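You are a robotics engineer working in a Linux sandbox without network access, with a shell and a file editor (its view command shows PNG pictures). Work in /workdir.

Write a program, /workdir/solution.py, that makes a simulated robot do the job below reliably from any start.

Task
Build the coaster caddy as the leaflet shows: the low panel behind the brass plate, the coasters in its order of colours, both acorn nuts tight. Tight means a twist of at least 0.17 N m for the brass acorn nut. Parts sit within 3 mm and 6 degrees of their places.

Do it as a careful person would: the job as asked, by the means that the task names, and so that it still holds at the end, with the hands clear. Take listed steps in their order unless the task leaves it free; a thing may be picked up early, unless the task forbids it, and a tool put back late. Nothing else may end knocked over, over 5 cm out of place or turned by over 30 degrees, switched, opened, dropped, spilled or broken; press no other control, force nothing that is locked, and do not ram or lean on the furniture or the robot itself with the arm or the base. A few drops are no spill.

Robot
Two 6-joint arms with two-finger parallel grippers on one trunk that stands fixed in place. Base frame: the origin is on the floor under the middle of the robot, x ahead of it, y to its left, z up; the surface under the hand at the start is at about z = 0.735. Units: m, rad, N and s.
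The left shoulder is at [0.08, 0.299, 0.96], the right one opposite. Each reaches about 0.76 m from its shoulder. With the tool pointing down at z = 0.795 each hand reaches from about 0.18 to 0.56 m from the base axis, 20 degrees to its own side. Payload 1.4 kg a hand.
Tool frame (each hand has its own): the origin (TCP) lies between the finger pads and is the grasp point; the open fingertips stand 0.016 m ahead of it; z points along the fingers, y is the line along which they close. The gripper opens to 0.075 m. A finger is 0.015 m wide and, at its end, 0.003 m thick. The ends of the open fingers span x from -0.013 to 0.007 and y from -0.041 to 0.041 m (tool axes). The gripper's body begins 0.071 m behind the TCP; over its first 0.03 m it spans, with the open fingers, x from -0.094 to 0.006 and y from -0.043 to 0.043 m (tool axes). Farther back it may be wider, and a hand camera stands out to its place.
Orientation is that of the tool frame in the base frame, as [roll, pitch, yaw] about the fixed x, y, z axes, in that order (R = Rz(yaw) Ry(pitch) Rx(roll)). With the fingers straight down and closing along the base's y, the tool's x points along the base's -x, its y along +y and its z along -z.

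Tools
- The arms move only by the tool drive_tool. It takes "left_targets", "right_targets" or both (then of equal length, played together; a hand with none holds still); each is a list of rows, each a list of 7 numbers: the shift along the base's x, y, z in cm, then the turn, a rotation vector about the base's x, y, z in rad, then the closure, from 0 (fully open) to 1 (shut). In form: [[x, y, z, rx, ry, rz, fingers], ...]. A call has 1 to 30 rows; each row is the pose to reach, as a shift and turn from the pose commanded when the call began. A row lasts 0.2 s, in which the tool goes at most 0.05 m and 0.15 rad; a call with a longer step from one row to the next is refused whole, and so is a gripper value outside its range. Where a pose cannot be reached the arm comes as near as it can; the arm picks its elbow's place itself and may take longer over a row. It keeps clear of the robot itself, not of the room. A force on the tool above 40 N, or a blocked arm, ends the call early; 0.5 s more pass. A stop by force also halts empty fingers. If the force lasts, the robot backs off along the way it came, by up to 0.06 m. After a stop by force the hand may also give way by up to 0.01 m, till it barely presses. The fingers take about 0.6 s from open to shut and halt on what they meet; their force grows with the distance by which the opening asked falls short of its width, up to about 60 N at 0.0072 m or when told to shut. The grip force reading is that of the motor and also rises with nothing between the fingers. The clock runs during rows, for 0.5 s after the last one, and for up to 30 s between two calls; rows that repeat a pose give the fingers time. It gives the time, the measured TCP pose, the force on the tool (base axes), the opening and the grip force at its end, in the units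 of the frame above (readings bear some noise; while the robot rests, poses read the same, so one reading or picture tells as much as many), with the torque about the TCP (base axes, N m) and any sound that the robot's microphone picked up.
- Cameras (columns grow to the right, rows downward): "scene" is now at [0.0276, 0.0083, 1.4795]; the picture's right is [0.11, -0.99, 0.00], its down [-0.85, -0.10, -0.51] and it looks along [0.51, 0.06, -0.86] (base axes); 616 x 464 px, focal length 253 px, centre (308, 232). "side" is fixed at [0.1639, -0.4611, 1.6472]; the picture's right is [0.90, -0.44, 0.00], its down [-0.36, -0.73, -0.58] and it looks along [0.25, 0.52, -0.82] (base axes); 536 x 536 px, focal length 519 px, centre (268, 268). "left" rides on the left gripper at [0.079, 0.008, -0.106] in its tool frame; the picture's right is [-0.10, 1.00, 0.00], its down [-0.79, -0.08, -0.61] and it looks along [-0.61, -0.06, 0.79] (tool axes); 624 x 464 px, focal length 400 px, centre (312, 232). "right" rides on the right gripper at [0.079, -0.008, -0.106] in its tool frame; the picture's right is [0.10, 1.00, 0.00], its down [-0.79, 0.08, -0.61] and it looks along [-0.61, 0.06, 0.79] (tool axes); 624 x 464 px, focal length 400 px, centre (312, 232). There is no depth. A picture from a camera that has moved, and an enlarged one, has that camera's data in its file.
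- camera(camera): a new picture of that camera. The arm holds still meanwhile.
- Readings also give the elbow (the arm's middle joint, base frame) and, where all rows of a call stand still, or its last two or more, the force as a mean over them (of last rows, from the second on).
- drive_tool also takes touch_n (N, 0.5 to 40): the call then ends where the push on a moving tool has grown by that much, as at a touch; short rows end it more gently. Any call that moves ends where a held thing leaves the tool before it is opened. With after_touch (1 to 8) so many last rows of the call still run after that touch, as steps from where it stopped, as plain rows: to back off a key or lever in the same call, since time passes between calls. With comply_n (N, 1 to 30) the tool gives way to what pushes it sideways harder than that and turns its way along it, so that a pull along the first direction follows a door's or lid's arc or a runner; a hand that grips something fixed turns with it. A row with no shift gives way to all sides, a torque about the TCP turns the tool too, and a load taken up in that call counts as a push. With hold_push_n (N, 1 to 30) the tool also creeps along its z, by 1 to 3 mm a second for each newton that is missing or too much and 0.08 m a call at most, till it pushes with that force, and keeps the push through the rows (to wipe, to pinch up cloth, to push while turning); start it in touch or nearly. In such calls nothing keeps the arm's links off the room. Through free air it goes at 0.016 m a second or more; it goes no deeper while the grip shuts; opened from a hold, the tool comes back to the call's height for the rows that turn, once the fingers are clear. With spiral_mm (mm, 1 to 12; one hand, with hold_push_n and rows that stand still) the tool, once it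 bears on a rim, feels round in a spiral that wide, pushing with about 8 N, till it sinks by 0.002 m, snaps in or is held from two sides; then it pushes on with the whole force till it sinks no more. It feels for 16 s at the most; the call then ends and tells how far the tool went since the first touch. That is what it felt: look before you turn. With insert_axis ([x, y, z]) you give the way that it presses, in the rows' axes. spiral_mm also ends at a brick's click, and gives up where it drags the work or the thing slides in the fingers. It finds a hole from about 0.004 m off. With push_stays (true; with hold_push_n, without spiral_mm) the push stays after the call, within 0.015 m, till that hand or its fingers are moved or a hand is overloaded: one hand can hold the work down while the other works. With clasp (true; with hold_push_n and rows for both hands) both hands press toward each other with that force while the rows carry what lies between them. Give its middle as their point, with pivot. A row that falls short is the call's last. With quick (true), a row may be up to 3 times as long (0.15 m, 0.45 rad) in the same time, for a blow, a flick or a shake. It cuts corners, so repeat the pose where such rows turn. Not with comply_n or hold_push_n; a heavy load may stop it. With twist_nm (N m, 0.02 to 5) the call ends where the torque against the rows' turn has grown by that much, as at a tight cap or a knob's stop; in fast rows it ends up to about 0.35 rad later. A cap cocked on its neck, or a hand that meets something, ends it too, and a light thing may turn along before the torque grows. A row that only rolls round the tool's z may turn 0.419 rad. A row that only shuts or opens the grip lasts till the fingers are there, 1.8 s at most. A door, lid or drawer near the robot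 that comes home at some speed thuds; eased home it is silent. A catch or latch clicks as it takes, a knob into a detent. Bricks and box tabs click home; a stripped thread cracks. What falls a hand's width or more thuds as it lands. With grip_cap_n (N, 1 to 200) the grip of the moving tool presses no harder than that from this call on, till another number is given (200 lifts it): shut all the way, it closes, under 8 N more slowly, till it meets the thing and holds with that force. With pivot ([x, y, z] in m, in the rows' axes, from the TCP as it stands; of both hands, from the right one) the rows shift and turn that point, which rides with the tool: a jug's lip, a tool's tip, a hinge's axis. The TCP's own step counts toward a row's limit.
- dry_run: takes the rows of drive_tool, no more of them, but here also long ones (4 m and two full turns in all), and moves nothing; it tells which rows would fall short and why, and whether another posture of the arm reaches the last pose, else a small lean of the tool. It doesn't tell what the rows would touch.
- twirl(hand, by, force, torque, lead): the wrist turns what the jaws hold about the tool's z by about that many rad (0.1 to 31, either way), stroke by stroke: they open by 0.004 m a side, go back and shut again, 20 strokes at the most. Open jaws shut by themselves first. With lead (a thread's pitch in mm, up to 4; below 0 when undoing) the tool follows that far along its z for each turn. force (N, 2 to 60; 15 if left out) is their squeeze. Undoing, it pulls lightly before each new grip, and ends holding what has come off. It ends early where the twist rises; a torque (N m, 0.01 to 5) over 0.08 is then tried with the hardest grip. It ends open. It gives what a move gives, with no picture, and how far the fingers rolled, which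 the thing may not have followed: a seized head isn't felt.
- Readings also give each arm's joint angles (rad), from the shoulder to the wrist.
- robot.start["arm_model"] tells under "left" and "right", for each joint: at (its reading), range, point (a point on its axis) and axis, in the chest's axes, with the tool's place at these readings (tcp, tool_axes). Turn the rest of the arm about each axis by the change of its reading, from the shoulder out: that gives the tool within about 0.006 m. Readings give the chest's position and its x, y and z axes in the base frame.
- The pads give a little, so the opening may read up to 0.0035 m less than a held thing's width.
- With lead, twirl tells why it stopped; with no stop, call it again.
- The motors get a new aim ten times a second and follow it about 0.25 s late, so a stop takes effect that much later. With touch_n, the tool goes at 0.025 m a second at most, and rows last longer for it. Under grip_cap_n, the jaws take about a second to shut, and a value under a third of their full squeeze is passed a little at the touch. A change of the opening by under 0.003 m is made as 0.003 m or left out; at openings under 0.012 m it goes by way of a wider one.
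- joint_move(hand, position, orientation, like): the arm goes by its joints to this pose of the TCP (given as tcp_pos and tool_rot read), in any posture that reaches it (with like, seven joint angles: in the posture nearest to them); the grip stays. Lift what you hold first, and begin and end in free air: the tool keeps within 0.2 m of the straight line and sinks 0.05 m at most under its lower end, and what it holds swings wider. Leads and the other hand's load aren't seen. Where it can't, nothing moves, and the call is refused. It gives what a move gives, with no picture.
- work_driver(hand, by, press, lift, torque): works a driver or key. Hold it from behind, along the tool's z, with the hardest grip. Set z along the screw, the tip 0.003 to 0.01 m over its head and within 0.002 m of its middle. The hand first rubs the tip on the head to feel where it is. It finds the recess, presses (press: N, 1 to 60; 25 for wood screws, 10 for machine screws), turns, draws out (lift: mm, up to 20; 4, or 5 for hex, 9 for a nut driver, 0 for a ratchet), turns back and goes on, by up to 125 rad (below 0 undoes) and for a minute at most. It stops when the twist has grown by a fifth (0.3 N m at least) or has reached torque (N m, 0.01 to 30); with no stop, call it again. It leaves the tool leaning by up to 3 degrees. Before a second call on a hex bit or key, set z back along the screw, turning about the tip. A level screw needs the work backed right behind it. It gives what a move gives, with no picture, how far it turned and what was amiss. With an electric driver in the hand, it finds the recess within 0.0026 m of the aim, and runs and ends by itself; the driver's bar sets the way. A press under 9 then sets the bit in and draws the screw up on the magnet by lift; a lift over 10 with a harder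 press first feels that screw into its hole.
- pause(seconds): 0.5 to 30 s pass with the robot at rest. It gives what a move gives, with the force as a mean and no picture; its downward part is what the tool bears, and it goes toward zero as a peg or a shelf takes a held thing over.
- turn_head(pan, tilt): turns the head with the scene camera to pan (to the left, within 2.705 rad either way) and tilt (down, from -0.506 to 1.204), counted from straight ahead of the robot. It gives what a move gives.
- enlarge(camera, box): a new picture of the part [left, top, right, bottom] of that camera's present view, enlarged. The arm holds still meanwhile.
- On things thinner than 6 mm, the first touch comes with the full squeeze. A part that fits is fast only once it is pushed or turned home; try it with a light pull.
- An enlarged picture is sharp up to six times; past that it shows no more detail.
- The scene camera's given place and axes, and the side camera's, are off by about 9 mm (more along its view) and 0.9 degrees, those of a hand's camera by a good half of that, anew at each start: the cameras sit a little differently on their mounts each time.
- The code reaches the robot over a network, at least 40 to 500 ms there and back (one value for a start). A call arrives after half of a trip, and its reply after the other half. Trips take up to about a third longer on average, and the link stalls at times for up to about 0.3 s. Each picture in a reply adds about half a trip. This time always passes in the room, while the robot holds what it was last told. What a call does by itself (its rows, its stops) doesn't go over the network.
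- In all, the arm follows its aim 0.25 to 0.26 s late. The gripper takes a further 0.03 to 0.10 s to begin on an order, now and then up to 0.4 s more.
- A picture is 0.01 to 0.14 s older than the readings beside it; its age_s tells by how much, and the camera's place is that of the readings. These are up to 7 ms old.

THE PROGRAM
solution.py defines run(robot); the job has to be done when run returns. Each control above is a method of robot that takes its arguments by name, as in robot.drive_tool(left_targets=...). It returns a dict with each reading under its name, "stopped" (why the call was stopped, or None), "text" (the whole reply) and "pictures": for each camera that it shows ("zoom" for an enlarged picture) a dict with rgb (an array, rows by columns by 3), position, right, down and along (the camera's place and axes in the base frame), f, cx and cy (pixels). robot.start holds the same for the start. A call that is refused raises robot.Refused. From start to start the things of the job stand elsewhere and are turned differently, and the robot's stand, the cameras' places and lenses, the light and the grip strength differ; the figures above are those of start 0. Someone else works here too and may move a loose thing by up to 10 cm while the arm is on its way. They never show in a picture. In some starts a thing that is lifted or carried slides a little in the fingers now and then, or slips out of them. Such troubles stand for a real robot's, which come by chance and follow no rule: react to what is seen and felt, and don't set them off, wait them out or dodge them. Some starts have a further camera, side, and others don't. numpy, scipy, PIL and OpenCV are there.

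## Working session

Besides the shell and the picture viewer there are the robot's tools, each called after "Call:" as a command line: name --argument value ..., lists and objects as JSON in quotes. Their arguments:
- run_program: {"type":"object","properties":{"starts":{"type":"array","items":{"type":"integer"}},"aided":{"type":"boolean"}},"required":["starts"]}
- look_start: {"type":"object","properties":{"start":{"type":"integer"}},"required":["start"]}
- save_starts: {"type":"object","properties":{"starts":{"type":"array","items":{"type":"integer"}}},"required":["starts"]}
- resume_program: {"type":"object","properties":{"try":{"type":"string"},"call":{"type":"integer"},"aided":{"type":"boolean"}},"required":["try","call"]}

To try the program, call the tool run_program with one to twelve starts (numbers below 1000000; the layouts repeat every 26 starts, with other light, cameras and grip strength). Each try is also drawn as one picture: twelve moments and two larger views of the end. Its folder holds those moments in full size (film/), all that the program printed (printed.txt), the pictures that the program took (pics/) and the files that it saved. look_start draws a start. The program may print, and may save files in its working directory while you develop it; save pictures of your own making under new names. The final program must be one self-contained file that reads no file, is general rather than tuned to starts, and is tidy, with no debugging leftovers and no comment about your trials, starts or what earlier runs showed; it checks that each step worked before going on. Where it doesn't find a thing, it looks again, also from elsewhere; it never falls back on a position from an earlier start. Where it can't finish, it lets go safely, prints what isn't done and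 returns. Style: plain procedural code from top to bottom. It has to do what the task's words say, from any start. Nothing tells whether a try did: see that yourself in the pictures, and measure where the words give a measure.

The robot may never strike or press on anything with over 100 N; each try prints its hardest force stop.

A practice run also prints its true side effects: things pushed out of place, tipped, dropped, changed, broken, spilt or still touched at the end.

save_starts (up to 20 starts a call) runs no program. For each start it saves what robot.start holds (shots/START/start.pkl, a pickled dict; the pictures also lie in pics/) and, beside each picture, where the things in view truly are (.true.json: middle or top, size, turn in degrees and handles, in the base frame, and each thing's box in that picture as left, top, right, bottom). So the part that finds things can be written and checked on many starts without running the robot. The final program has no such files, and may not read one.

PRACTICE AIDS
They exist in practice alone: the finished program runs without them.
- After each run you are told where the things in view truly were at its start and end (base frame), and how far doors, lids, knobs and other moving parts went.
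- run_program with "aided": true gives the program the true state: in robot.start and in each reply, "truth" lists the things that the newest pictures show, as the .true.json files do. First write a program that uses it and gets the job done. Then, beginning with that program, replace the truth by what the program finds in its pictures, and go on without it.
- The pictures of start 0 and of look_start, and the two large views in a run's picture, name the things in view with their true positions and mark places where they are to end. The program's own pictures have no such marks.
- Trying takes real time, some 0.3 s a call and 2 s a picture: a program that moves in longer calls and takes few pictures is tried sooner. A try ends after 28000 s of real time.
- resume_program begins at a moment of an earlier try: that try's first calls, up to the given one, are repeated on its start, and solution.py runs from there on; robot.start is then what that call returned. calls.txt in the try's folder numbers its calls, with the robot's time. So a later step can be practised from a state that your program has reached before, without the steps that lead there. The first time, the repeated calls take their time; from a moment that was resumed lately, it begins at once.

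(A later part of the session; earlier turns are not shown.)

```bash
cd /workdir; cat src/p3_arms.py src/p4_moves.py
```

```text
# ---------------------------------------------------------------- the arms and their errors

JOINT_LOW = np.array([-2.583, -1.536, 0.035, -1.536, 0.035, -2.059])
JOINT_HIGH = np.array([3.019, 2.059, 3.054, 1.536, 3.107, 2.059])
JOINT_POINTS = np.array([[0, 0, -40.9], [20, 0, 0], [20, 0, 264], [-40, 0, 509], [-40, 0, 583], [-40, 0, 583]])
LINK_MASSES = np.array([1.2, 1.0, 0.4, 0.3, 0.7])
UPPER_ARM, FOREARM, FOREARM_BEND, WRIST = 264.0, np.hypot(60, 245), np.arctan2(-60, 245), 74.0
TOOL_LENGTH, TOOL_ASIDE, FULL_GAP = 166.3, 44.0, 75.0

# What makes a hand lie elsewhere than it is read, as parts of one vector that the pictures refine:
# the joints' zero, sag and backlash, the arm's stand, the tool's seat, and a rest that soon passes.
OFFSET, SAG, LASH, STAND, TOOL, REST = [slice(6 * k, 6 * k + 6) for k in range(6)]
USUAL_ERRORS = np.radians([0] * 6 + [0, 0.04, 0.16, 0.6, 0.6, 0.6] + [0.11] * 6 + [0] * 18)
REST_SPREAD = np.radians([0.05, 0.04, 0.04, 0.06, 0.08, 0.08])
ERROR_SPREAD = np.r_[np.radians([2.5] * 6 + [0, 0.05, 0.1, 0.4, 0.4, 0.4] + [0.04] * 6), [15, 15, 8],
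                     np.radians([0.7, 0.7, 1.2]), [1] * 3, np.radians([0.4] * 3), REST_SPREAD]
ERROR_DRIFT = np.r_[np.radians([0.01] * 6), [0] * 12, [0.03] * 3, [0] * 15]


class Unfinished(Exception):
    """A step of the job did not work."""


def chain(side, joints):
    """Points and axes of the joints, and the tool's pose, in the frame of the shoulder."""
    axes = np.array([[0, 0, -side], [0, 1, 0], [0, 1, 0], [0, 1, 0], [-side, 0, 0], [0, 1, 0]], float)
    turns, points, T = Rotation.from_rotvec(axes * joints[:, None]).as_matrix(), JOINT_POINTS.copy(), np.eye(4)
    for k, point in enumerate(JOINT_POINTS):
        points[k], axes[k] = apply(T, point), T[:3, :3] @ axes[k]
        T = T @ pose(point - turns[k] @ point, turns[k])
    home = pose((TOOL_ASIDE - 40, -side * TOOL_LENGTH, 583), [[1, 0, 0], [0, 0, -side], [0, side, 0]])
    return points, axes, T @ home


def solve_joints(side, T):
    """The joints that put the tool at T in the frame of the shoulder, or None."""
    wrist = T[:3, 3] - TOOL_LENGTH * T[:3, 2] - TOOL_ASIDE * T[:3, 0]
    heading = np.arctan2(wrist[1], wrist[0])
    ahead = np.cos(heading) * T[0, 2] + np.sin(heading) * T[1, 2]
    aside = np.cos(heading) * T[1, 2] - np.sin(heading) * T[0, 2]
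    lean = np.arctan2(ahead, T[2, 2]) % (2 * np.pi)
    out, up = np.hypot(*wrist[:2]) - 20 - WRIST * np.sin(lean), wrist[2] - WRIST * np.cos(lean)
    cosine = (out ** 2 + up ** 2 - UPPER_ARM ** 2 - FOREARM ** 2) / (2 * UPPER_ARM * FOREARM)
    if abs(cosine) > 1:
        return None
    bend = np.arccos(cosine)
    shoulder = np.arctan2(out, up) - np.arctan2(FOREARM * np.sin(bend), UPPER_ARM + FOREARM * cosine)
    elbow = bend - FOREARM_BEND
    joints = np.array([-side * heading, shoulder, elbow, lean - shoulder - elbow,
                       np.arccos(np.clip(-side * aside, -1, 1)), 0])
    roll = chain(side, joints)[2][:3, :3].T @ T[:3, :3]
    joints[5] = -side * np.arctan2(roll[1, 0], roll[0, 0])
    return joints


def gravity_torques(side, joints):
    points, axes, T = chain(side, joints)
    centres = np.r_[(points[1:4] + points[2:5]) / 2, [points[4], apply(T, np.array([-30, 0, -100]))]]
    carried = LINK_MASSES * (np.arange(5) >= np.arange(6)[:, None] - 1)
    levers = (carried[..., None] * (centres - points[:, None])).sum(1) / 1000
    return 9.8 * (axes[:, 1] * levers[:, 0] - axes[:, 0] * levers[:, 1])


def lag_after(arm, change, torques):
    """On which side of its backlash each link stands after the motors have turned by change."""
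    dragged = np.clip(arm.lag - change / np.maximum(arm.errors[LASH], 5e-4), -1, 1)
    return np.where(np.abs(torques) > 0.08, np.sign(torques), dragged)


def joint_errors(arm, joints, lag=None):
    return (arm.errors[OFFSET] + arm.errors[REST] + arm.errors[SAG] * gravity_torques(arm.side, joints)
            + arm.errors[LASH] * (arm.lag if lag is None else lag))


def true_chain(arm, joints):
    """Where the joints and the hand really are at these joint readings."""
    points, axes, T = chain(arm.side, joints + joint_errors(arm, joints))
    stand = arm.stand @ motion(arm.errors[STAND])
    return apply(stand, points), axes @ stand[:3, :3].T, stand @ T @ motion(arm.errors[TOOL])


def joints_for(arm, T):
    """The joint readings at which the hand is really at T, or None if that is out of reach."""
    stand = arm.stand @ motion(arm.errors[STAND])
    real = solve_joints(arm.side, inverse(stand) @ T @ inverse(motion(arm.errors[TOOL])))
    if real is None:
        return None
    joints = real - joint_errors(arm, real - arm.errors[OFFSET])
    lag = lag_after(arm, 6 * (joints - arm.joints), gravity_torques(arm.side, joints))
    joints = real - joint_errors(arm, joints, lag)
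    return joints if joint_room(joints) > 0.01 else None


def joint_room(joints):
    """How far the arm is from the nearest joint stop or from being stretched out."""
    return min((joints - JOINT_LOW).min(), (JOINT_HIGH - joints).min(), (joints[2] + FOREARM_BEND - 0.25) / 3)


def error_slopes(arm):
    """How the hand moves, in its own axes, for a change in each of the errors."""
    points, axes, T = true_chain(arm, arm.joints)
    stand = arm.stand @ motion(arm.errors[STAND])
    joints = np.r_[np.cross(axes, T[:3, 3] - points).T, axes.T]
    shifted = np.r_[stand[:3, :3], np.zeros((3, 3))]
    turned = np.r_[np.cross(stand[:3, :3].T, T[:3, 3] - stand[:3, 3]).T, stand[:3, :3]]
    own = np.kron(np.eye(2), T[:3, :3].T)
    joints, sag = own @ joints, gravity_torques(arm.side, arm.joints)
    return np.c_[joints, joints * sag, joints * arm.lag, own @ shifted, own @ turned, np.eye(6), joints]


def hand_covariance(arm):
    H = error_slopes(arm)
    return H @ arm.doubt @ H.T + spread(0.1, 0.02)


def learn_errors(arm, covariance):
    """Kalman update of the arm's errors from its hand's fitted pose and that pose's covariance."""
    before = arm.errors
    for _ in range(3):
        H, expected = error_slopes(arm), hand_covariance(arm)
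        gain = arm.doubt @ H.T @ np.linalg.inv(expected)
        arm.errors = before + gain @ (between(true_chain(arm, arm.joints)[2], arm.hand.pose)
                                      + H @ (arm.errors - before))
    arm.doubt = arm.doubt - gain @ (expected - covariance) @ gain.T + np.diag(ERROR_DRIFT ** 2)


def camera_pose(picture):
    axes = np.array([picture["right"], picture["down"], picture["along"]]).T
    return pose(1000 * np.array(picture["position"]), Rotation.from_matrix(axes).as_matrix())


def read_tool(reply, name):
    return pose(1000 * np.array(reply[name + "_tcp_pos"]),
                Rotation.from_euler("xyz", reply[name + "_tool_rot"]).as_matrix())


def new_arm(start, name, side):
    shoulder = pose(1000 * np.array(start["chest position"]) + (60, 300 * side, 0))
    hand = new_thing(name + " hand", gripper_shape())
    mount = inverse(read_tool(start, name)) @ camera_pose(start["pictures"][name])
    return Record(name=name, side=side, shoulder=shoulder, stand=shoulder, hand=hand, errors=USUAL_ERRORS,
                  doubt=np.diag(ERROR_SPREAD ** 2), eye=new_thing(name + " eye", None, mount, hand),
                  fingers=[new_thing(f"{name} finger {s}", finger_shape(s), parent=hand) for s in (-1, 1)],
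                  links=[new_thing(f"{name} link {k}", link_shape(length))
                         for k, length in enumerate((UPPER_ARM, FOREARM, WRIST))]
                  + [new_thing(name + " camera", shape([], plain=[box((68, 98), (-22, 22), (-135, -100), ROBOT)]),
                               parent=hand)],
                  grip=new_thing(name + " grip", None, parent=hand), load=None, opening=FULL_GAP,
                  joints=np.zeros(6), lag=np.zeros(6), command=read_tool(start, name))


def follow(arm, joints):
    """Brings the arm's model to these joint readings."""
    kept = np.ones(len(arm.errors))
    kept[REST] = np.exp(-np.abs(joints - arm.joints) / 0.02)
    arm.errors, arm.doubt = arm.errors * kept, arm.doubt * np.outer(kept, kept)
    arm.doubt[REST, REST] += np.diag((1 - kept[REST] ** 2) * REST_SPREAD ** 2)
    arm.lag = lag_after(arm, joints - arm.joints, gravity_torques(arm.side, joints))
    points, axes, arm.hand.pose = true_chain(arm, joints)
    arm.joints = joints
    for link, a, b, axis in zip(arm.links, points[1:4], points[2:5], axes[1:4]):
        link.pose = pose(a, np.c_[axis, np.cross(unit(b - a), axis), unit(b - a)])


def take_readings(cell, reply):
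    for arm in cell.arms:
        arm.read = read_tool(reply, arm.name)
        arm.gap, arm.force = 1000 * reply[arm.name + "_finger_gap"], np.array(reply[arm.name + "_wrist_force"])
        joints = solve_joints(arm.side, inverse(arm.shoulder) @ arm.read)
        follow(arm, np.delete(reply[arm.name + "_joint angles"], 2) if joints is None else joints)
        for s, finger in zip((-1, 1), arm.fingers):
            finger.pose = pose((0, s * arm.gap / 2, 0))


def rows_for(arm, targets):
    """Rows of drive_tool for tool poses as the robot reads them."""
    turns = Rotation.from_matrix([T[:3, :3] @ arm.command[:3, :3].T for T in targets]).as_rotvec()
    closure = float(np.clip(1 - arm.opening / FULL_GAP, 0, 1))
    return [[*map(float, (T[:3, 3] - arm.command[:3, 3]) / 10), *map(float, turn), closure]
            for T, turn in zip(targets, turns)]


def as_read(arm, joints):
    return arm.shoulder @ chain(arm.side, joints)[2]


def drive(cell, arm, targets, touching=False, **options):
    """Sends the tool through poses as the robot reads them. Tells whether it got to the last one.

    The next move counts from where the tool came to rest, which makes up for sag and friction.
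    After a move that ends touching something, it counts from where the tool was sent.
    """
    for first in range(0, len(targets), 30):
        some = targets[first:first + 30]
        reply = cell.robot.drive_tool(**{arm.name + "_targets": rows_for(arm, some)}, **options)
        short = reply["stopped"] or "out of reach" in reply["text"]
        for T in some[:-1]:
            passed = solve_joints(arm.side, inverse(arm.shoulder) @ T)
            if not short and passed is not None and np.linalg.norm(T[:3, 3] - some[-1][:3, 3]) > 5:
                follow(arm, passed)
        take_readings(cell, reply)
        arm.command = arm.read if short or not touching and first + 30 >= len(targets) else some[-1]
        if short:
            return False
    return True


# ---------------------------------------------------------------- clearance and routes

BODY_SPHERES = np.array(
    [(x, y, -87, 19) for x in (-80, -56, -32, -8) for y in (-33, -11, 11, 33)]
    + [(-44, 0, z, 36) for z in (-125, -155, -185)]
    + [(83, 0, -116, 21), (55, 0, -125, 12), (35, 0, -128, 12), (12, 0, -132, 14)], float)
TRAVEL_ROOM, ARM_ROOM = 12.0, 45.0


def surroundings():
    """Space to keep out of: the leaflet behind the mat, the neighbours beside it, the table."""
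    return new_thing("surroundings", shape([], plain=[
        box((185, 500), (-900, 900), (-50, 330), UNKNOWN), box((-200, 185), (400, 900), (-50, 80), UNKNOWN),
        box((-260, 185), (-900, 900), (-80, -9), UNKNOWN)]))


def robot_shape():
    """The plate on which the arms stand, their feet and the post of the head."""
    feet = [box((0, 120), (y - 60, y + 60), (840, 895), ROBOT) for y in (-300, 300)]
    return shape([], plain=[box((-100, 165), (-450, 450), (700, 840), ROBOT),
                            box((-60, 50), (-50, 50), (840, 1500), ROBOT), *feet])


def hand_spheres(gap, load=None):
    """Spheres (x, y, z, radius) in the tool frame that cover the hand and what it holds."""
    levels = np.linspace(15, -71, 12)
    near, far, outer = [np.interp(-levels, -FINGER_SECTIONS[:, 0], FINGER_SECTIONS[:, k]) for k in (1, 2, 3)]
    finger = np.array([(x, gap / 2 + y, z, 1) for z, a, b, thick in zip(levels, near, far, outer)
                       for x in np.linspace(a, b, 2 + int((a - b) / 10))
                       for y in (1, np.interp(x, (b - 1, max(b, -13)), (2 if z > -40 else thick / 2, thick - 1)))])
    parts = [BODY_SPHERES, finger, finger * (1, -1, 1, 1)]
    if load is not None:
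        points = apply(load.parent.pose @ load.pose, load.shape.middle[load.shape.paint[:, 0] < 0])
        parts.append(np.c_[points, np.zeros(len(points))])
    return np.concatenate(parts)


def arm_spheres(arm, joints, of_hand):
    """Spheres that cover the links and the hand, in the board's frame."""
    points, _, T = true_chain(arm, joints)
    links = np.concatenate([np.linspace(points[k], points[k + 1], n) for k, n in ((1, 5), (2, 6), (3, 2))])
    return np.r_[np.c_[links, np.full(len(links), 42)], np.c_[apply(T, of_hand[:, :3]), of_hand[:, 3]]]


def room_to_things(spheres, things, enough=30.0):
    """The least distance from the spheres to the things, up to enough."""
    room = enough
    for thing in things:
        local, radius = apply(inverse(place_of(thing)), spheres[:, :3]), spheres[:, 3]
        near = np.maximum(thing.shape.low - local, local - thing.shape.high).max(1) - radius < room
        local, radius = local[near], radius[near]
        for s in thing.shape.solids if len(local) else ():
            outside = np.linalg.norm(np.maximum(np.maximum(s.low - local, local - s.high), 0), axis=1)
            near = outside - radius < room
            if near.any():
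                distance = np.maximum(depth_in([s], local[near]), np.where(outside > 0, outside, -1e3)[near])
                room = min(room, (distance - radius[near]).min())
    return room


def coarse_spheres(spheres):
    return np.r_[spheres[spheres[:, 3] > 5], spheres[spheres[:, 3] <= 5][::12]]


def room_between(spheres, others):
    a, b = coarse_spheres(spheres), coarse_spheres(others)
    return (np.linalg.norm(a[:, None, :3] - b[:, :3], axis=2) - a[:, 3:] - b[:, 3]).min()


def other_arm(cell, arm):
    return cell.arms[arm is cell.arms[0]]


def present_spheres(arm):
    return arm_spheres(arm, arm.joints, hand_spheres(arm.gap, arm.load))


def obstacles(cell, *but):
    return [t for t in [*cell.things.values(), cell.surroundings, cell.body]
            if not any(t is x for x in (*but, *[arm.load for arm in cell.arms]))]


def joint_line(a, b, step):
    return np.linspace(a, b, 2 + int(np.abs(b - a).max() / step))[1:]


def find_route(cell, arm, goal):
    """Joint poses that lead to the goal clear of everything, or None."""
    of_hand, things = hand_spheres(max(arm.gap, arm.opening), arm.load), obstacles(cell)
    other = present_spheres(other_arm(cell, arm))

    def rooms(path):
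        spheres = np.concatenate([arm_spheres(arm, joints, of_hand) for joints in path])
        return np.array([room_to_things(spheres, things, 50), room_between(spheres, other)])

    unsure = 2 * np.sqrt(np.trace(hand_covariance(arm)[:3, :3]))
    wanted = np.array([min(TRAVEL_ROOM + unsure, 50), ARM_ROOM])
    at_goal = rooms([goal])
    if at_goal[1] < ARM_ROOM:
        return None
    wanted = np.minimum(wanted, np.minimum(rooms([arm.joints]), at_goal) - 2)
    random, drawn_in = np.random.default_rng(0), np.array([0, -0.3, 0, 0, 0, 0])
    detours = [[np.clip(arm.joints + (goal - arm.joints) * share + size * (drawn_in + random.normal(0, 0.3, 6)),
                        JOINT_LOW + 0.05, JOINT_HIGH - 0.05) for share in shares]
               for size in np.linspace(0.2, 2, 60) for shares in ([0.5], [0.1, 0.9])]
    routes = [[arm.joints, *via, goal] for via in [[], *detours] if all(joint_room(j) > 0 for j in via)]
    routes.sort(key=lambda r: np.linalg.norm(np.diff(r, axis=0) * (2, 2, 2, 1, 1, 0.5), axis=1).sum())
    for route in routes:
        if all((rooms(joint_line(a, b, step)) >= wanted).all()
               for step in (0.3, 0.025) for a, b in zip(route, route[1:])):
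            return route
    return None


def eased(count):
    """Shares of a way for so many rows, starting and ending gently."""
    return (1 - np.cos(np.pi * np.arange(1, count + 1) / count)) / 2


def route_poses(arm, route):
    targets = []
    for a, b in zip(route, route[1:]):
        poses = [as_read(arm, joints) for joints in np.linspace(a, b, 9)]
        steps = np.array([between(A, B) for A, B in zip(poses, poses[1:])])
        count = 8 * max(np.linalg.norm(steps[:, :3], axis=1).max() / 25, np.linalg.norm(steps[:, 3:], axis=1).max() / 0.08)
        targets += [as_read(arm, a + (b - a) * share) for share in eased(2 + int(count))]
    return targets


def travel(cell, arm, T):
    """Takes the hand to T through free air, moving the other arm aside if need be."""
    goal = joints_for(arm, T)
    route = None if goal is None else find_route(cell, arm, goal)
    if route is None and goal is not None and other_arm(cell, arm).load is None:
        park(cell, other_arm(cell, arm))
        route = find_route(cell, arm, goal)
    return route is not None and drive(cell, arm, route_poses(arm, route) + [as_read(arm, goal)])


def park(cell, arm):
    goal = solve_joints(arm.side, tool_pose((170, 130 * arm.side, 50), 0, 10))
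    if np.abs(goal - arm.joints).max() < 0.05:
        return True
    route = find_route(cell, arm, goal)
    return route is not None and drive(cell, arm, route_poses(arm, route))


def straight(cell, arm, T, speed=8.0, rest=1, **options):
    """Moves the hand in a straight line to T, by about speed mm a row."""
    start = arm.hand.pose
    step = between(start, T)
    count = 1 + int(max(np.linalg.norm(step[:3]) / speed, np.linalg.norm(step[3:]) / 0.07))
    path = [joints_for(arm, start @ motion(step * share)) for share in eased(count)]
    if path[-1] is None:
        return False
    targets = [as_read(arm, joints) for joints in path if joints is not None]
    return drive(cell, arm, targets + targets[-1:] * rest, **options)


# ---------------------------------------------------------------- looking

def hand_things(arm):
    return [arm.hand, *arm.fingers]


def everything(cell):
    return [*cell.things.values(), *[t for arm in cell.arms for t in hand_things(arm) + arm.links]]


def hand_view(cell, arm):
    return new_view(cell.robot.camera(camera=arm.name)["pictures"][arm.name], arm.eye)


def looking_at(arm, point, yaw, pitch, distance, row=140):
    """The hand's pose that shows a point just beyond the fingertips in its camera."""
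    T = tool_pose((0, 0, 0), yaw, pitch)
    sight = apply(T @ arm.eye.pose, distance * unit(np.array([0, (row - 232) / 400, 1])))
    return pose(np.array(point) - sight, T[:3, :3])


def scene_view(cell, points):
    """An enlarged picture from the head of the part of the room in which the points lie."""
    pixels = project(cell.overview, np.array(points, float))
    half = cell.overview.size * np.clip(((np.ptp(pixels, axis=0) + 12) / cell.overview.size).max(), 1 / 6, 1) / 2
    middle = np.clip((pixels.min(0) + pixels.max(0)) / 2, half, cell.overview.size - half)
    low, high = middle - half, middle + half
    reply = cell.robot.enlarge(camera="scene", box=[int(x) for x in (*low, *high)])
    return new_view(reply["pictures"]["zoom"], cell.overview.eye)


def corners_of(low, high):
    return np.array(list(itertools.product(*zip(low, high))), float)


def find_board(cell):
    """Finds the board with the head's camera, which places the robot in the board's frame."""
    things, board = list(cell.things.values()), cell.things["board"]
    for attempt, (pan, tilt) in enumerate([(0, 1.0), (0.25, 0.95), (-0.25, 0.95), (0, 0.85)]):
        cell.robot.turn_head(pan=pan, tilt=tilt)
        picture = cell.robot.camera(camera="scene")["pictures"]["scene"]
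        eye = new_thing("head", None, camera_pose(picture), cell.body)
        cell.overview, cell.body.pose = new_view(picture, eye), upright(-470, 0, -744)
        rough_fit(cell.overview, things, [], cell.body, spread((50, 100, 10), (0.5, 0.5, 3)), attempt)
        camera, stand = place_of(eye), cell.body.pose
        cell.body.pose = upright(stand[0, 3], stand[1, 3], -744, np.degrees(np.arctan2(stand[1, 0], stand[0, 0])))
        put(eye, camera, cell.body)
        view = scene_view(cell, corners_of((-200, -400, 0), (200, 400, 100)))
        if fit([view], things, things, [(eye, spread(15, 1.5))], rounds=9).share[board.name] > 0.5:
            stand = place_of(eye) @ inverse(camera_pose(picture))
            camera, yaw = place_of(eye), np.degrees(np.arctan2(stand[1, 0], stand[0, 0]))
            middle = apply(inverse(stand), np.zeros(3))
            cell.body.pose = inverse(upright(middle[0], middle[1], 744, -yaw))
            put(eye, camera, cell.body)
            for arm in cell.arms:
                arm.stand = cell.body.pose @ arm.shoulder
                follow(arm, arm.joints)
            return
    raise Unfinished("the board with the kit was not found")


def find_mount(arm, view):
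    """Finds where the camera sits on the hand from the fingers in its picture."""
    steps = grid_steps(np.arange(-18, 19, 2), np.arange(-14, 15), np.arange(-20, 21, 2))
    nominal, own = arm.eye.pose, hand_things(arm)
    arm.eye.pose = nominal @ motion(steps[sweep(view, own, arm.fingers, arm.eye, steps, 2).argmax()])
    if fit([view], own, arm.fingers, [(arm.eye, spread(4, 0.3))]).overall > 0.6:
        return True
    arm.eye.pose = nominal
    return False


def locate_hand(cell, arm, view):
    """Finds the hand on the board while its place is still unsure, and learns from it."""
    things, covariance = list(cell.things.values()), hand_covariance(arm)
    for seed in range(3):
        arm.hand.pose = true_chain(arm, arm.joints)[2]
        if seed or np.trace(covariance[:3, :3]) > 9:
            rough_fit(view, things, hand_things(arm), arm.hand, covariance + spread(2, 0.3), seed)
        found = fit([view], everything(cell), things, [(arm.hand, spread(8, 2))], rounds=8)
        if found.overall > 0.55:
            measured = np.linalg.inv(found.covariance[arm.hand.name] + spread(0.1, 0.02))
            doubt = np.linalg.inv(measured + np.linalg.inv(covariance))
            expected = true_chain(arm, arm.joints)[2]
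            arm.hand.pose = expected @ motion(doubt @ measured @ between(expected, arm.hand.pose))
            learn_errors(arm, doubt)
            return True
    arm.hand.pose = true_chain(arm, arm.joints)[2]
    return False


def calibrate(cell, arm):
    """Looks at the board from several postures to learn how the arm differs from its readings."""
    mounted, located = False, 0
    for y, yaw, pitch, distance in [(140, 0, 20, 400), (150, -45, 25, 350), (60, -90, 20, 330), (200, 35, 15, 330),
                                    (200, 0, 0, 300), (40, -20, 45, 300), (100, -60, 5, 320), (150, 0, 35, 300)]:
        if located < 6 and travel(cell, arm, looking_at(arm, (0, y * arm.side, 20), yaw * arm.side, pitch, distance)):
            view = hand_view(cell, arm)
            mounted = mounted or find_mount(arm, view)
            located += mounted and locate_hand(cell, arm, view)
    if located < 3:
        raise Unfinished(f"the {arm.name} hand's camera did not find the board")


def new_cell(robot):
    """All that is known of the robot and the things around it."""
    cell = Record(robot=robot, things=kit(), surroundings=surroundings(), overview=None,
                  body=new_thing("robot", robot_shape(), upright(-470, 0, -744)),
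                  arms=[new_arm(robot.start, "left", 1), new_arm(robot.start, "right", -1)])
    for arm in cell.arms:
        arm.stand = cell.body.pose @ arm.shoulder
    take_readings(cell, robot.start)
    return cell
```

```bash
cd /workdir; cat src/p5_looking.py src/p6_planning.py src/p7_handling.py
```

```text
# ---------------------------------------------------------------- measuring with all cameras

ON_MAT = spread((2, 2, 0.1), (0.2, 0.2, 2))
IN_PLACE = spread((0.6, 0.6, 0.3), (0.4, 0.4, 0.6))
IN_HAND = spread((2, 0.15, 2), (0.15, 2, 0.15))
ALONG_PADS = np.array([1, 0, 1, 0, 1, 0])
BASE_DRIFT = spread((0.7, 0.7, 0.01), (0.01, 0.01, 0.4))
HEAD_DRIFT = spread(0.3, 0.03)
WELL_SEEN = 0.55


def raised(T, height):
    return pose((0, 0, height)) @ T


def extent(thing, T=None):
    """The corners of the box around a thing, where it is or at T."""
    return apply(place_of(thing) if T is None else T, corners_of(thing.shape.low, thing.shape.high))


def refine(cell, views, loose=()):
    """Fits the hands, their loads, the base and the loose frames to the views, and learns from it."""
    arms = [arm for arm in cell.arms if arm.load or any(view.eye is arm.eye for view in views)]
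    for arm in arms:
        arm.grip.pose = motion(between(np.eye(4), arm.grip.pose) * ALONG_PADS)
    free = [(cell.things["base"], BASE_DRIFT), (cell.overview.eye, HEAD_DRIFT), *loose]
    free += [(arm.hand, hand_covariance(arm)) for arm in arms] + [(arm.grip, IN_HAND) for arm in arms if arm.load]
    found = fit(views, everything(cell), list(cell.things.values()), free, first_reach=10)
    for arm in arms:
        learn_errors(arm, found.covariance[arm.hand.name])
    return found


def pictures(cell, arms, points):
    """A view from each of these hands, and one of the points from the head."""
    return [hand_view(cell, arm) for arm in arms] + [scene_view(cell, points)]


def is_seen(found, thing):
    return found.count[thing.name] >= 8 and found.share[thing.name] > WELL_SEEN


def information(cell, eye, frames):
    """How much a picture from a hand's camera would tell about the frames."""
    view = Record(f=400.0, eye=eye, centre=np.array([311.5, 231.5]), size=np.array([624, 464]))
    things = everything(cell)
    e = expected_edges(view, things, [t for t in cell.things.values() if t.name != "board"])
    J = edge_slopes(view, e, things, frames) * np.minimum(e.contrast, 0.6)[:, None]
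    return J.T @ J / (1 + len(J) / 400)


def viewpoints(cell, arm, poses, point):
    """Where the other hand best sees how this arm's load stands to the base, clear of its poses."""
    watcher, was = other_arm(cell, arm), [(a.hand, a.hand.pose) for a in cell.arms]
    busy = np.concatenate([arm_spheres(arm, joints, hand_spheres(30, arm.load))
                           for joints in [arm.joints, *[joints_for(arm, T) for T in poses]] if joints is not None])
    arm.hand.pose = poses[0]
    frames = [arm.grip, arm.hand, watcher.hand]
    known = information(cell, arm.eye, frames) + np.linalg.inv(block_diag(IN_HAND, *[spread(0.7, 0.15)] * 2))
    lever = apply(inverse(poses[0]), np.array(point, float))
    slopes = np.r_[np.c_[np.eye(3), np.cross(np.eye(3), lever).T], np.c_[np.zeros((3, 3)), 50 * np.eye(3)]]
    slopes, options = np.c_[slopes, slopes, np.zeros((6, 6))], []
    for yaw, pitch in itertools.product(range(-120, 31, 15), (10, 25, 40)):
        for distance in (220, 270, 330, 400):
            T = looking_at(watcher, point, yaw * watcher.side, pitch, distance)
            joints = joints_for(watcher, T)
            if joints is None or joint_room(joints) < 0.05:
                continue
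            spheres = arm_spheres(watcher, joints, hand_spheres(FULL_GAP))
            if room_between(spheres, busy) > ARM_ROOM + 10 and room_to_things(spheres, obstacles(cell)) > 20:
                watcher.hand.pose = T
                doubt = slopes @ np.linalg.inv(known + information(cell, watcher.eye, frames)) @ slopes.T
                options.append((np.sqrt(np.trace(doubt)) + 0.02 * np.abs(joints - watcher.joints).max(), T))
                break
    for hand, T in was:
        hand.pose = T
    return [T for _, T in sorted(options, key=lambda option: option[0])]


def watch(cell, arm, poses, point):
    """Brings the other hand to where it sees the point. Returns the hands that look on."""
    watcher = other_arm(cell, arm)
    watcher.opening = FULL_GAP
    if any(travel(cell, watcher, T) for T in viewpoints(cell, arm, poses, point)[:4]):
        return [arm, watcher]
    park(cell, watcher)
    return [arm]


# ---------------------------------------------------------------- how parts are held

def slab_grips(across, spots, pitches):
    """Ways to hold a part by its faces: (hand in the part's frame, cost) for spots (along, up, cost)."""
    return [(tool_pose((along * (across == "y"), along * (across == "x"), up), yaw + 90 * (across == "x"), pitch),
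             cost + (pitch / 50) ** 2 * 0.3)
            for along, up, cost in spots for yaw in (0, 180) for pitch in pitches]


def handling(name):
    """How a kind of part is handled.

    width: between the fingers; mouth: how high over its seat it meets the opening that takes it;
    entry: from where it comes to that; drops: how high over its seat it may be let go;
    turns: which ways round it may sit; play: how far it may lie off its seat.
    """
    if name.endswith("end"):
        spots = [(0, 105, 0), (-12, 96, 0.3), (12, 96, 0.3), (-24, 80, 1), (24, 80, 1)]
        return Record(width=16, grips=slab_grips("y", spots, range(0, 56, 5)), mouth=ROD_TOP - FLOOR,
                      entry=(0, 0, 15), drops=[0], turns=[0], play=spread((0.6, 0.6, 2), (0.2, 0.2, 1)))
    if name.endswith("panel"):
        tall = name.startswith("tall")
        spots = [(y, 58 if tall else 33, (y / 40) ** 2) for y in range(-45, 46, 15)]
        return Record(width=6, grips=slab_grips("x", spots, range(-55, 56, 5)), mouth=SHOULDER,
                      entry=(-28, 0, 95) if tall else (-10, 0, 25), drops=[0, 6, 12, 18, 24], turns=[0, 180],
                      play=spread((0.3, 0.5, 2), (0.5, 0.2, 0.2)))
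    if name.endswith("coaster"):
        spots = [(x, 81, (x / 35) ** 2) for x in range(-30, 31, 10)]
        return Record(width=6, grips=slab_grips("y", spots, range(0, 56, 5)), mouth=RIB_TOP - FLOOR,
                      entry=(0, 0, 92), drops=[0], turns=[0, 180], play=spread((1, 0.4, 2), (2, 0.5, 0.4)))
    spots = [(y, 14, (y / 35) ** 2) for y in range(-45, 46, 15)]
    return Record(width=26, grips=slab_grips("x", spots, range(-55, 56, 5)), mouth=ROD_TOP - FLOOR - END_HEIGHT,
                  entry=(0, 0, 15), drops=[0], turns=[0, 180], play=spread((1, 1, 2), (0.7, 0.7, 0.5)))


def opening_for(way):
    return way.width + 9


def hover_height(thing, grip):
    """How far over its grip the hand is clear of a thing."""
    return thing.shape.high[2] - grip[2, 3] + 30


def plan_move(cell, thing, start, goals, way, bound=np.inf):
    """The best way for one hand to take a thing from start to one of the goals, or None."""
    things, plans, best = obstacles(cell, thing), [], None
    of_hand = hand_spheres(opening_for(way))
    for arm, (grip, cost) in itertools.product(cell.arms, way.grips):
        taking = joints_for(arm, start @ grip)
        over = None if taking is None else joints_for(arm, raised(start @ grip, hover_height(thing, grip) + 10))
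        for goal in goals if over is not None else ():
            mouth = raised(goal @ grip, way.mouth + 5)
            entering = joints_for(arm, pose(way.entry) @ mouth)
            meeting = None if entering is None else joints_for(arm, mouth)
            if meeting is not None:
                reach = min(joint_room(j) for j in (taking, over, entering, meeting))
                plans.append(Record(arm=arm, grip=grip, goal=goal, way=way, taking=taking,
                                    cost=cost + 0.08 / reach + 0.1 * np.abs(over - entering).max()))
    for plan in sorted(plans, key=lambda p: p.cost):
        if plan.cost > bound:
            break
        arm, base_cost = plan.arm, plan.cost
        room = min(room_to_things(arm_spheres(arm, plan.taking, of_hand), things, 8),
                   room_to_things(arm_spheres(arm, plan.taking, BODY_SPHERES), [new_thing("", thing.shape, start)], 8))
        for drop in way.drops if room > 2 else ():
            giving = joints_for(arm, raised(plan.goal @ plan.grip, drop))
            least = 0 if giving is None else min(room, room_to_things(arm_spheres(arm, giving, of_hand), things, 8))
            if least > 2 and base_cost + 8 / least - 1 + drop / 12 < bound:
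                plan.cost, plan.room, plan.drop = base_cost + 8 / least - 1 + drop / 12, least, drop
                best, bound = plan, plan.cost
    return best


def plan_part(cell, thing, seat):
    """The next move of a part: to its seat, or else to a free spot from which that can be reached."""
    way, start = handling(thing.name), place_of(thing)
    goals = [seat @ upright(yaw=turn) for turn in way.turns]
    direct = plan_move(cell, thing, start, goals, way)
    best, bound = direct, 12 if direct is None else direct.cost - 4
    resting = Record(**{**vars(way), "mouth": 0, "entry": (0, 0, 40), "drops": [0]})
    for y, yaw in itertools.product((20, -10, 50), (0, 90, -90)) if bound > 0 else ():
        spot = upright(-108, y, 0, yaw)
        outline = apply(spot, thing.shape.middle)
        if room_to_things(np.c_[outline + (0, 0, 15), np.zeros(len(outline))], obstacles(cell, thing)) < 12:
            continue
        second = plan_move(cell, thing, spot, goals, way, bound)
        first = second and plan_move(cell, thing, start, [spot], resting, bound - second.cost)
        if first:
            best, bound = first, first.cost + second.cost
    return best


def assembly():
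    """The parts in the leaflet's order, each with its seat on the base."""
    seats = {"right end": upright(0, -ROD_Y, FLOOR), "left end": upright(0, ROD_Y, FLOOR, 180),
             "tall panel": upright(GROOVE_X, 0, FLOOR), "low panel": upright(-GROOVE_X, 0, FLOOR)}
    for k, colour in enumerate(("black", "green", "burgundy")):
        for which, side in (("first", -1), ("second", 1)):
            seats[f"{which} {colour} coaster"] = upright(0, side * (k + 0.5) * SLOT_PITCH, FLOOR)
    seats["handle"] = upright(0, 0, FLOOR + END_HEIGHT)
    return seats


# ---------------------------------------------------------------- taking and placing

def set_opening(cell, arm, opening, **options):
    arm.opening = opening
    drive(cell, arm, [arm.command] * 2, touching=True, **options)


def hand_for(arm, T):
    """The hand's pose at which its load is at T."""
    return T @ inverse(arm.grip.pose @ arm.load.pose)


def apart(A, B, lever=60):
    """How far two poses are apart, a turn counting by what it does at the lever's end."""
    step = between(A, B)
    return max(np.linalg.norm(step[:3]), lever * np.linalg.norm(step[3:]))


def rise(cell, arm, height):
    """Lifts the hand by height, or by as much of it as the arm can."""
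    for share in np.linspace(1, 0.1, 10):
        T = raised(arm.hand.pose, share * height)
        joints = joints_for(arm, T)
        if joints is not None and joint_room(joints) > min(0.04, joint_room(arm.joints)):
            return straight(cell, arm, T, speed=12, rest=0)
    return False


def holds(arm, way):
    return way.width - 3.5 < arm.gap < way.width + 1.5


def take(cell, thing, plan):
    """Grips a thing and lifts it. Tells whether the hand has it."""
    arm, height = plan.arm, hover_height(thing, plan.grip)
    arm.opening = opening_for(plan.way)
    if not travel(cell, arm, raised(place_of(thing) @ plan.grip, height)):
        return False
    if not is_seen(refine(cell, pictures(cell, [arm], extent(thing)), [(thing, ON_MAT)]), thing):
        return False
    T = place_of(thing) @ plan.grip
    for level in (height - 10, 0):
        straight(cell, arm, raised(T, level))
    if apart(arm.hand.pose, T) > 1.2:
        straight(cell, arm, T)
    arm.grip.pose = motion(between(arm.hand.pose, T) * ALONG_PADS)
    set_opening(cell, arm, 0)
    if not holds(arm, plan.way):
        set_opening(cell, arm, opening_for(plan.way))
        rise(cell, arm, height)
        return False
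    thing.parent, thing.pose, arm.load = arm.grip, inverse(plan.grip), thing
    rise(cell, arm, 120)
    return holds(arm, plan.way)


def let_go(cell, arm, way, parent):
    """Eases the arm, opens the fingers and draws the hand up from what it held."""
    thing, height = arm.load, hover_height(arm.load, inverse(arm.load.pose))
    put(thing, place_of(thing), parent)
    arm.load, arm.opening = None, opening_for(way) - 2
    drive(cell, arm, [arm.read] * 4)
    rise(cell, arm, height + 15)


def seat_of(cell, thing, seat):
    """Where a part has to go now: panels follow the grooves of the ends, all else the base."""
    T = place_of(cell.things["base"]) @ seat
    if not thing.name.endswith("panel"):
        return T
    right, left = [apply(inverse(T) @ place_of(cell.things[name]), np.array([s * seat[0, 3], 3.4, SHOULDER]))
                   for name, s in (("right end", 1), ("left end", -1))]
    return T @ upright((left + right)[0] / 2, 0, 0, -np.degrees(np.arctan((left - right)[0] / (left - right)[1])))


def neighbours(cell, thing):
    """The placed parts whose play matters for this one."""
    return [(cell.things[name], IN_PLACE) for name in ("right end", "left end") if thing.name.endswith("panel")]


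def look_at_load(cell, arms, goal):
    thing = arms[0].load
    points = np.r_[extent(thing)[::2], extent(thing, goal)]
    return refine(cell, pictures(cell, arms, points), neighbours(cell, thing))


TAPS = [(0, 0), (0, 0), (0, 0.6), (0, -0.6), (0.7, 0), (-0.7, 0), (0.7, 0.9), (-0.7, -0.9), (0.7, -0.9), (-0.7, 0.9)]


def enter(cell, arms, seat, mouth):
    """Lines the load up over its opening and taps it down until it goes in."""
    arm, thing = arms[0], arms[0].load
    for attempt, tap in enumerate(TAPS):
        for level in (7, 2.5, -5.5, -9):
            goal = raised(seat_of(cell, thing, seat), mouth) @ upright(*tap)
            straight(cell, arm, hand_for(arm, raised(goal, level)), speed=8 if level > 5 else 3, touching=level < 0)
            depth = -between(goal, place_of(thing))[2]
            if depth > 4:
                return True
            if level == 7 and attempt == 0 or level < 0 and depth < 1.5:
                look_at_load(cell, arms, goal)
            if level < 0 and -between(goal, place_of(thing))[2] < 1.5:
                break
    return False


def insert(cell, thing, plan, seat):
    """Carries the load to its seat and lets it go there. Tells whether it went in."""
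    arm, way = plan.arm, plan.way
    mouth = raised(seat_of(cell, thing, seat), way.mouth)
    if not travel(cell, arm, hand_for(arm, pose(way.entry) @ raised(mouth, 5))):
        return False
    poses = [hand_for(arm, raised(mouth, height)) for height in (5, -way.mouth / 2, plan.drop - way.mouth)]
    arms = watch(cell, arm, poses, mouth[:3, 3])
    look_at_load(cell, arms, mouth)
    if not enter(cell, arms, seat, way.mouth):
        return False
    aim = np.zeros(6)
    stations = [h for h in (90, 18, plan.drop + 4) if plan.drop + 3 < h < way.mouth - 12]
    for height in stations + [plan.drop or -2]:
        goal = raised(seat_of(cell, thing, seat), height)
        straight(cell, arm, hand_for(arm, goal @ motion(aim)), speed=6, touching=True)
        if height == 18:
            look_at_load(cell, arms, goal)
        aim += between(place_of(thing), raised(seat_of(cell, thing, seat), height)) * (1, 1, 0, 1, 1, 1) * 0.7
    step = between(seat_of(cell, thing, seat), place_of(thing))
    if step[2] > plan.drop + 2.5:
        return False
    let_go(cell, arm, way, cell.things["base"])
    put(thing, seat_of(cell, thing, seat) @ motion(step * (1, 1, 0, 0, 0, 1)), cell.things["base"])
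    found = refine(cell, pictures(cell, arms, extent(thing)), [(thing, way.play)])
    return is_seen(found, thing) and apart(place_of(thing), seat_of(cell, thing, seat), 30) < 2.5


def set_down(cell, thing, plan):
    """Stands the load on the mat."""
    arm = plan.arm
    if not travel(cell, arm, hand_for(arm, raised(plan.goal, 45))):
        return False
    straight(cell, arm, hand_for(arm, raised(plan.goal, 10)))
    look_at_load(cell, [arm], plan.goal)
    straight(cell, arm, hand_for(arm, raised(plan.goal, 3)))
    straight(cell, arm, hand_for(arm, raised(plan.goal, -2)), speed=3, touching=True)
    let_go(cell, arm, plan.way, None)
    return True


def fit_part(cell, thing, seat):
    for _ in range(2):
        base = place_of(cell.things["base"])
        plan = plan_part(cell, thing, base @ seat)
        if plan is None or not take(cell, thing, plan):
            return False
        if plan.way.mouth:
            return insert(cell, thing, plan, inverse(base) @ plan.goal)
        set_down(cell, thing, plan)
    return False
```

```bash
cd /workdir; cat dev/hooks.py dev/e3.py dev/build.py dev/ed.py dev/replay.py; cat runs/010_start24/printed.txt; ls runs/010_start24 | head -30
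```

```text
# ---- development hooks
import pickle as _pk, os as _os, time as _time, sys as _sys, traceback as _tb
np.set_printoptions(precision=2, suppress=True, linewidth=200)
class _Proxy:
    def __init__(s, robot):
        s.r=robot; s.start=robot.start; s.Refused=robot.Refused; s.n=0; s.f=open('trace.txt','w'); s.t=0; s.log=[]; s.t0=_time.time(); s.real={}
    def __getattr__(s, name):
        fn=getattr(s.r,name)
        def call(**kw):
            s.n+=1;t=_time.time()
            try: r=fn(**kw)
            except Exception as e:
                note(s.n,name,'REFUSED',e); raise
            a=s.real.setdefault(name,[0,0]);a[0]+=1;a[1]+=_time.time()-t
            s.t=r.get('time',s.t)
            txt=[x for x in r['text'].split('\n') if not x.startswith(('left_','right_','chest','head','time')) and 'joints allow' not in x]
            opt={k:v for k,v in kw.items() if not k.endswith('targets')}
            rows=''.join(k[0]+str(len(v)) for k,v in kw.items() if k.endswith('targets'))
            h='left' if 'left_targets' in kw else 'right'
            ex='' if 'time' not in r else f"F{r[h+'_wrist_force']} Mz{r[h+'_ft_torque'][2]} gap {1000*r[h+'_finger_gap']:.1f} {r[h+'_finger_force']}"
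            if name not in('camera','enlarge'): s.f.write(f"  #{s.n} t{s.t} {name if name!='drive_tool' else ''}{rows} {opt or ''} {ex} {r['stopped'] or ''} {txt or ''}\n")
            s.log.append((s.n,name,kw,{k:v for k,v in r.items() if k not in('pictures','text')}))
            return r
        return call
_P=None
def note(*a):
    _P.f.write(f'[{_P.n}] '+' '.join(str(x) for x in a)+'\n'); _P.f.flush()
def say(*a):
    print(*a); note(*a)
def deg(d): return np.asarray(d)*np.repeat([1,180/np.pi],3)
def save_state(cell,tag):
    r=cell.robot; cell.robot=None
    _pk.dump(cell,open(f'state_{_P.n:04d}_{tag.replace(" ","_")}.pkl','wb')); cell.robot=r
def load_state(robot,fn):
    cell=_pk.load(open(fn,'rb')); cell.robot=robot; _P.n=int(_os.path.basename(fn).split('_')[1]); return cell
def _overlay(view,things,used=None,z=1):
    used=used or [t for t in things if len(t.shape.middle)]
    e=expected_edges(view,things,used)
    im=cv2.resize((255*(view.image/255.)**.7).astype(np.uint8),None,fx=z,fy=z,interpolation=cv2.INTER_CUBIC)
    if not len(e.point): return im
    off,w=find_edges(view,e,np.full(len(e.point),3.))
    f=lambda p:tuple(int(x) for x in ((p+.5)*z-.5)*16)
    for i in np.flatnonzero(~e.line):
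        col=(255,0,0) if w[i]==0 else ((0,255,0) if abs(off[i])<.8 else (255,255,0))
        cv2.line(im,f(e.pixel[i]-e.along[i]*.4),f(e.pixel[i]+e.along[i]*.4),col,1,cv2.LINE_AA,4)
    return im
def _begin(robot):
    global _P
    _P=_Proxy(robot); return _P
def _end():
    note('real',round(_time.time()-_P.t0),{k:(v[0],round(v[1])) for k,v in _P.real.items()},'cpu',round(_time.process_time()))
    _pk.dump(_P.log,open('log.pkl','wb')); _P.f.flush()
def _desc(p):
    if not p: return 'NONE'
    g=p.grip;z=g[:3,2];y=g[:3,1]
    yaw=np.degrees(np.arctan2(-y[0],y[1]));pit=np.degrees(np.arctan2(z@[np.cos(np.radians(yaw)),np.sin(np.radians(yaw)),0],-z[2]))
    return f"{p.arm.name[0]} at {g[:3,3].round()} yaw {yaw:.0f} pitch {pit:.0f} goal {p.goal[:3,3].round()} {np.degrees(np.arctan2(p.goal[1,0],p.goal[0,0])):.0f} cost {p.cost:.2f} room {p.room:.1f} drop {p.drop}"
_G=Record(seat=None,thing=None,cell=None)
def _rel(cell):
    if _G.thing is None or _G.seat is None: return ''
    return deg(between(seat_of(cell,_G.thing,_G.seat),place_of(_G.thing)))
def _wrap(name,show=None,before=None):
    fn=globals()[name]
    def w(*a,**k):
        if before: before(*a,**k)
        r=fn(*a,**k)
        if show: show(r,*a,**k)
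        return r
    globals()[name]=w
def _show_refine(f,cell,views,loose=()):
    names=['board','base']+[a.load.name for a in cell.arms if a.load]+[t.name for t,_ in loose]
    note('look',' '.join(f"{k}:{f.count[k]}/{f.share[k]:.2f}" for k in names if k in f.count),'rel',_rel(cell),'base',deg(between(np.eye(4),cell.things['base'].pose))[[0,1,5]],*[f"grip {deg(between(np.eye(4),a.grip.pose))}" for a in cell.arms if a.load])
    ims=[_overlay(v,everything(cell),z=1.5) for v in views]
    h=max(i.shape[0] for i in ims)
    cv2.imwrite(f'o_{_P.n:04d}.jpg',np.hstack([np.pad(i,((0,h-i.shape[0]),(0,0),(0,0))) for i in ims])[...,::-1])
def _set_seat(cell,thing,plan,seat): _G.thing,_G.seat=thing,seat
def _no_seat(*a,**k): _G.thing=None
_wrap('refine',_show_refine)
_wrap('plan_part',lambda r,cell,thing,seat:note('PLAN',thing.name,_desc(r)))
_wrap('take',lambda r,cell,thing,plan:note('TAKE',thing.name,r),_no_seat)
_wrap('insert',lambda r,cell,thing,*a:note('INSERT',thing.name,r,_rel(cell)),_set_seat)
_wrap('enter',lambda r,*a:note('ENTER',r))
_wrap('travel',lambda r,cell,arm,T:r or note('travel failed',arm.name,T[:3,3]))
_wrap('straight',lambda r,cell,arm,T,**k:note('   ->',r if not r else '', 'rel' if arm.load and _G.thing else 'err',_rel(cell) if arm.load and _G.thing else deg(between(T,arm.hand.pose))))
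RESUME=None
def run(robot):
    robot=_begin(robot)
    try:
        if RESUME: cell=load_state(robot,RESUME)
        else:
            cell=new_cell(robot)
            for arm in cell.arms: park(cell,arm)
            find_board(cell)
            for arm in cell.arms:
                calibrate(cell,arm);park(cell,arm)
            save_state(cell,'cal')
        for name,seat in assembly().items():
            th=cell.things[name]
            if th.parent is cell.things['base']: continue
            ok=fit_part(cell,th,seat);say(name,ok);save_state(cell,name)
            if not ok and th.parent is not cell.things['base']: break
    except Exception:
        say(_tb.format_exc())
    _end()
import sys,glob
parts=sorted(glob.glob('/workdir/src/p[0-9]*.py'))
text=''.join(open(p).read() for p in parts)
open('/workdir/dev/sol.py','w').write(text)
if len(sys.argv)>1:
    if sys.argv[1]=='final': open('/workdir/solution.py','w').write(text)
    else: open('/workdir/solution.py','w').write(text+'\n\n'+open('/workdir/dev/hooks.py').read()+'\n'+open(sys.argv[1]).read())
print(len(text.split('\n')),'lines')
def sub(fn,a,b,cnt=1):
    fn='/workdir/src/'+[f for f in __import__('os').listdir('/workdir/src') if f.startswith(fn)][0] if not fn.startswith('/') else fn
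    s=open(fn).read()
    assert a in s,(fn,a)
    open(fn,'w').write(s.replace(a,b,cnt))
def fun(fn,name,new):
    """replace the top-level function name by new text"""
    import re
    fn='/workdir/src/'+[f for f in __import__('os').listdir('/workdir/src') if f.startswith(fn)][0]
    s=open(fn).read()
    m=re.search(r'^def '+name+r'\(.*?(?=^\S(?<!\))|\Z)',s[:],re.S|re.M)
    i=s.index('def '+name+'(') if s.startswith('def '+name+'(') else s.index('\ndef '+name+'(')+1
    m=re.compile(r'\n\n\n(?=\S)').search(s,i)
    j=m.start()+1 if m else len(s)
    new=new.strip('\n')
    open(fn,'w').write(s[:i]+new+'\n'+s[j:] if new else s[:i-2]+s[j:])
"""python3 replay.py RUN : replays a run's own program on its logged replies and dumps every look to /tmp/looks/RUN"""
import sys,os,pickle,glob,json,importlib.util,numpy as np,cv2,copy
run=sys.argv[1];D=f'/workdir/runs/{run}';out=f'/tmp/looks/{run}';os.makedirs(out,exist_ok=True);os.chdir(out)
L=pickle.load(open(D+'/log.pkl','rb'))
files=[f for f in sorted(glob.glob(D+'/pics/*.png'),key=lambda f:int(os.path.basename(f).split('_')[0])) if not os.path.basename(f).startswith('000')]
def pic(f):
    j=json.load(open(f[:-4]+'.json'));j['rgb']=cv2.imread(f)[...,::-1];return j
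class Refused(Exception):pass
class R:
    def __init__(s): s.start=pickle.load(open(D+'/start.pkl','rb')) if os.path.exists(D+'/start.pkl') else pickle.load(open(f'/workdir/shots/{run.split("start")[1]}/start.pkl','rb'));s.k=0;s.Refused=Refused
    def __getattr__(s,name):
        def call(**kw):
            n,nm,k,r=L[s.k];s.k+=1;assert nm==name,(n,nm,name)
            r=dict(r,text='')
            if name in('camera','enlarge'):
                key='zoom' if name=='enlarge' else kw['camera']
                while not files[0].endswith(key+'.png'): files.pop(0)
                r['pictures']={key:pic(files.pop(0))}
            return r
        return call
spec=importlib.util.spec_from_file_location('old',D+'/solution.py');m=importlib.util.module_from_spec(spec);spec.loader.exec_module(m)
rf=m.refine
def refine(cell,views,loose=(),*a,**k):
    r=cell.robot;cell.robot=None
    pickle.dump((cell,views,loose,m._G.thing,m._G.seat),open(f'{out}/l{m._P.n:04d}.pkl','wb'));cell.robot=r
    return rf(cell,views,loose,*a,**k)
m.refine=refine
m.run(R())
right end True
left end True
tall panel True
low panel True
first black coaster True
second black coaster False
calls.txt
film
film.png
log.pkl
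o_0035.jpg
o_0045.jpg
o_0049.jpg
o_0056.jpg
o_0063.jpg
o_0066.jpg
o_0076.jpg
o_0085.jpg
o_0094.jpg
o_0098.jpg
o_0103.jpg
o_0111.jpg
o_0118.jpg
o_0121.jpg
o_0130.jpg
o_0139.jpg
o_0146.jpg
o_0149.jpg
o_0155.jpg
o_0161.jpg
o_0164.jpg
o_0172.jpg
o_0175.jpg
o_0180.jpg
o_0186.jpg
o_0189.jpg
```

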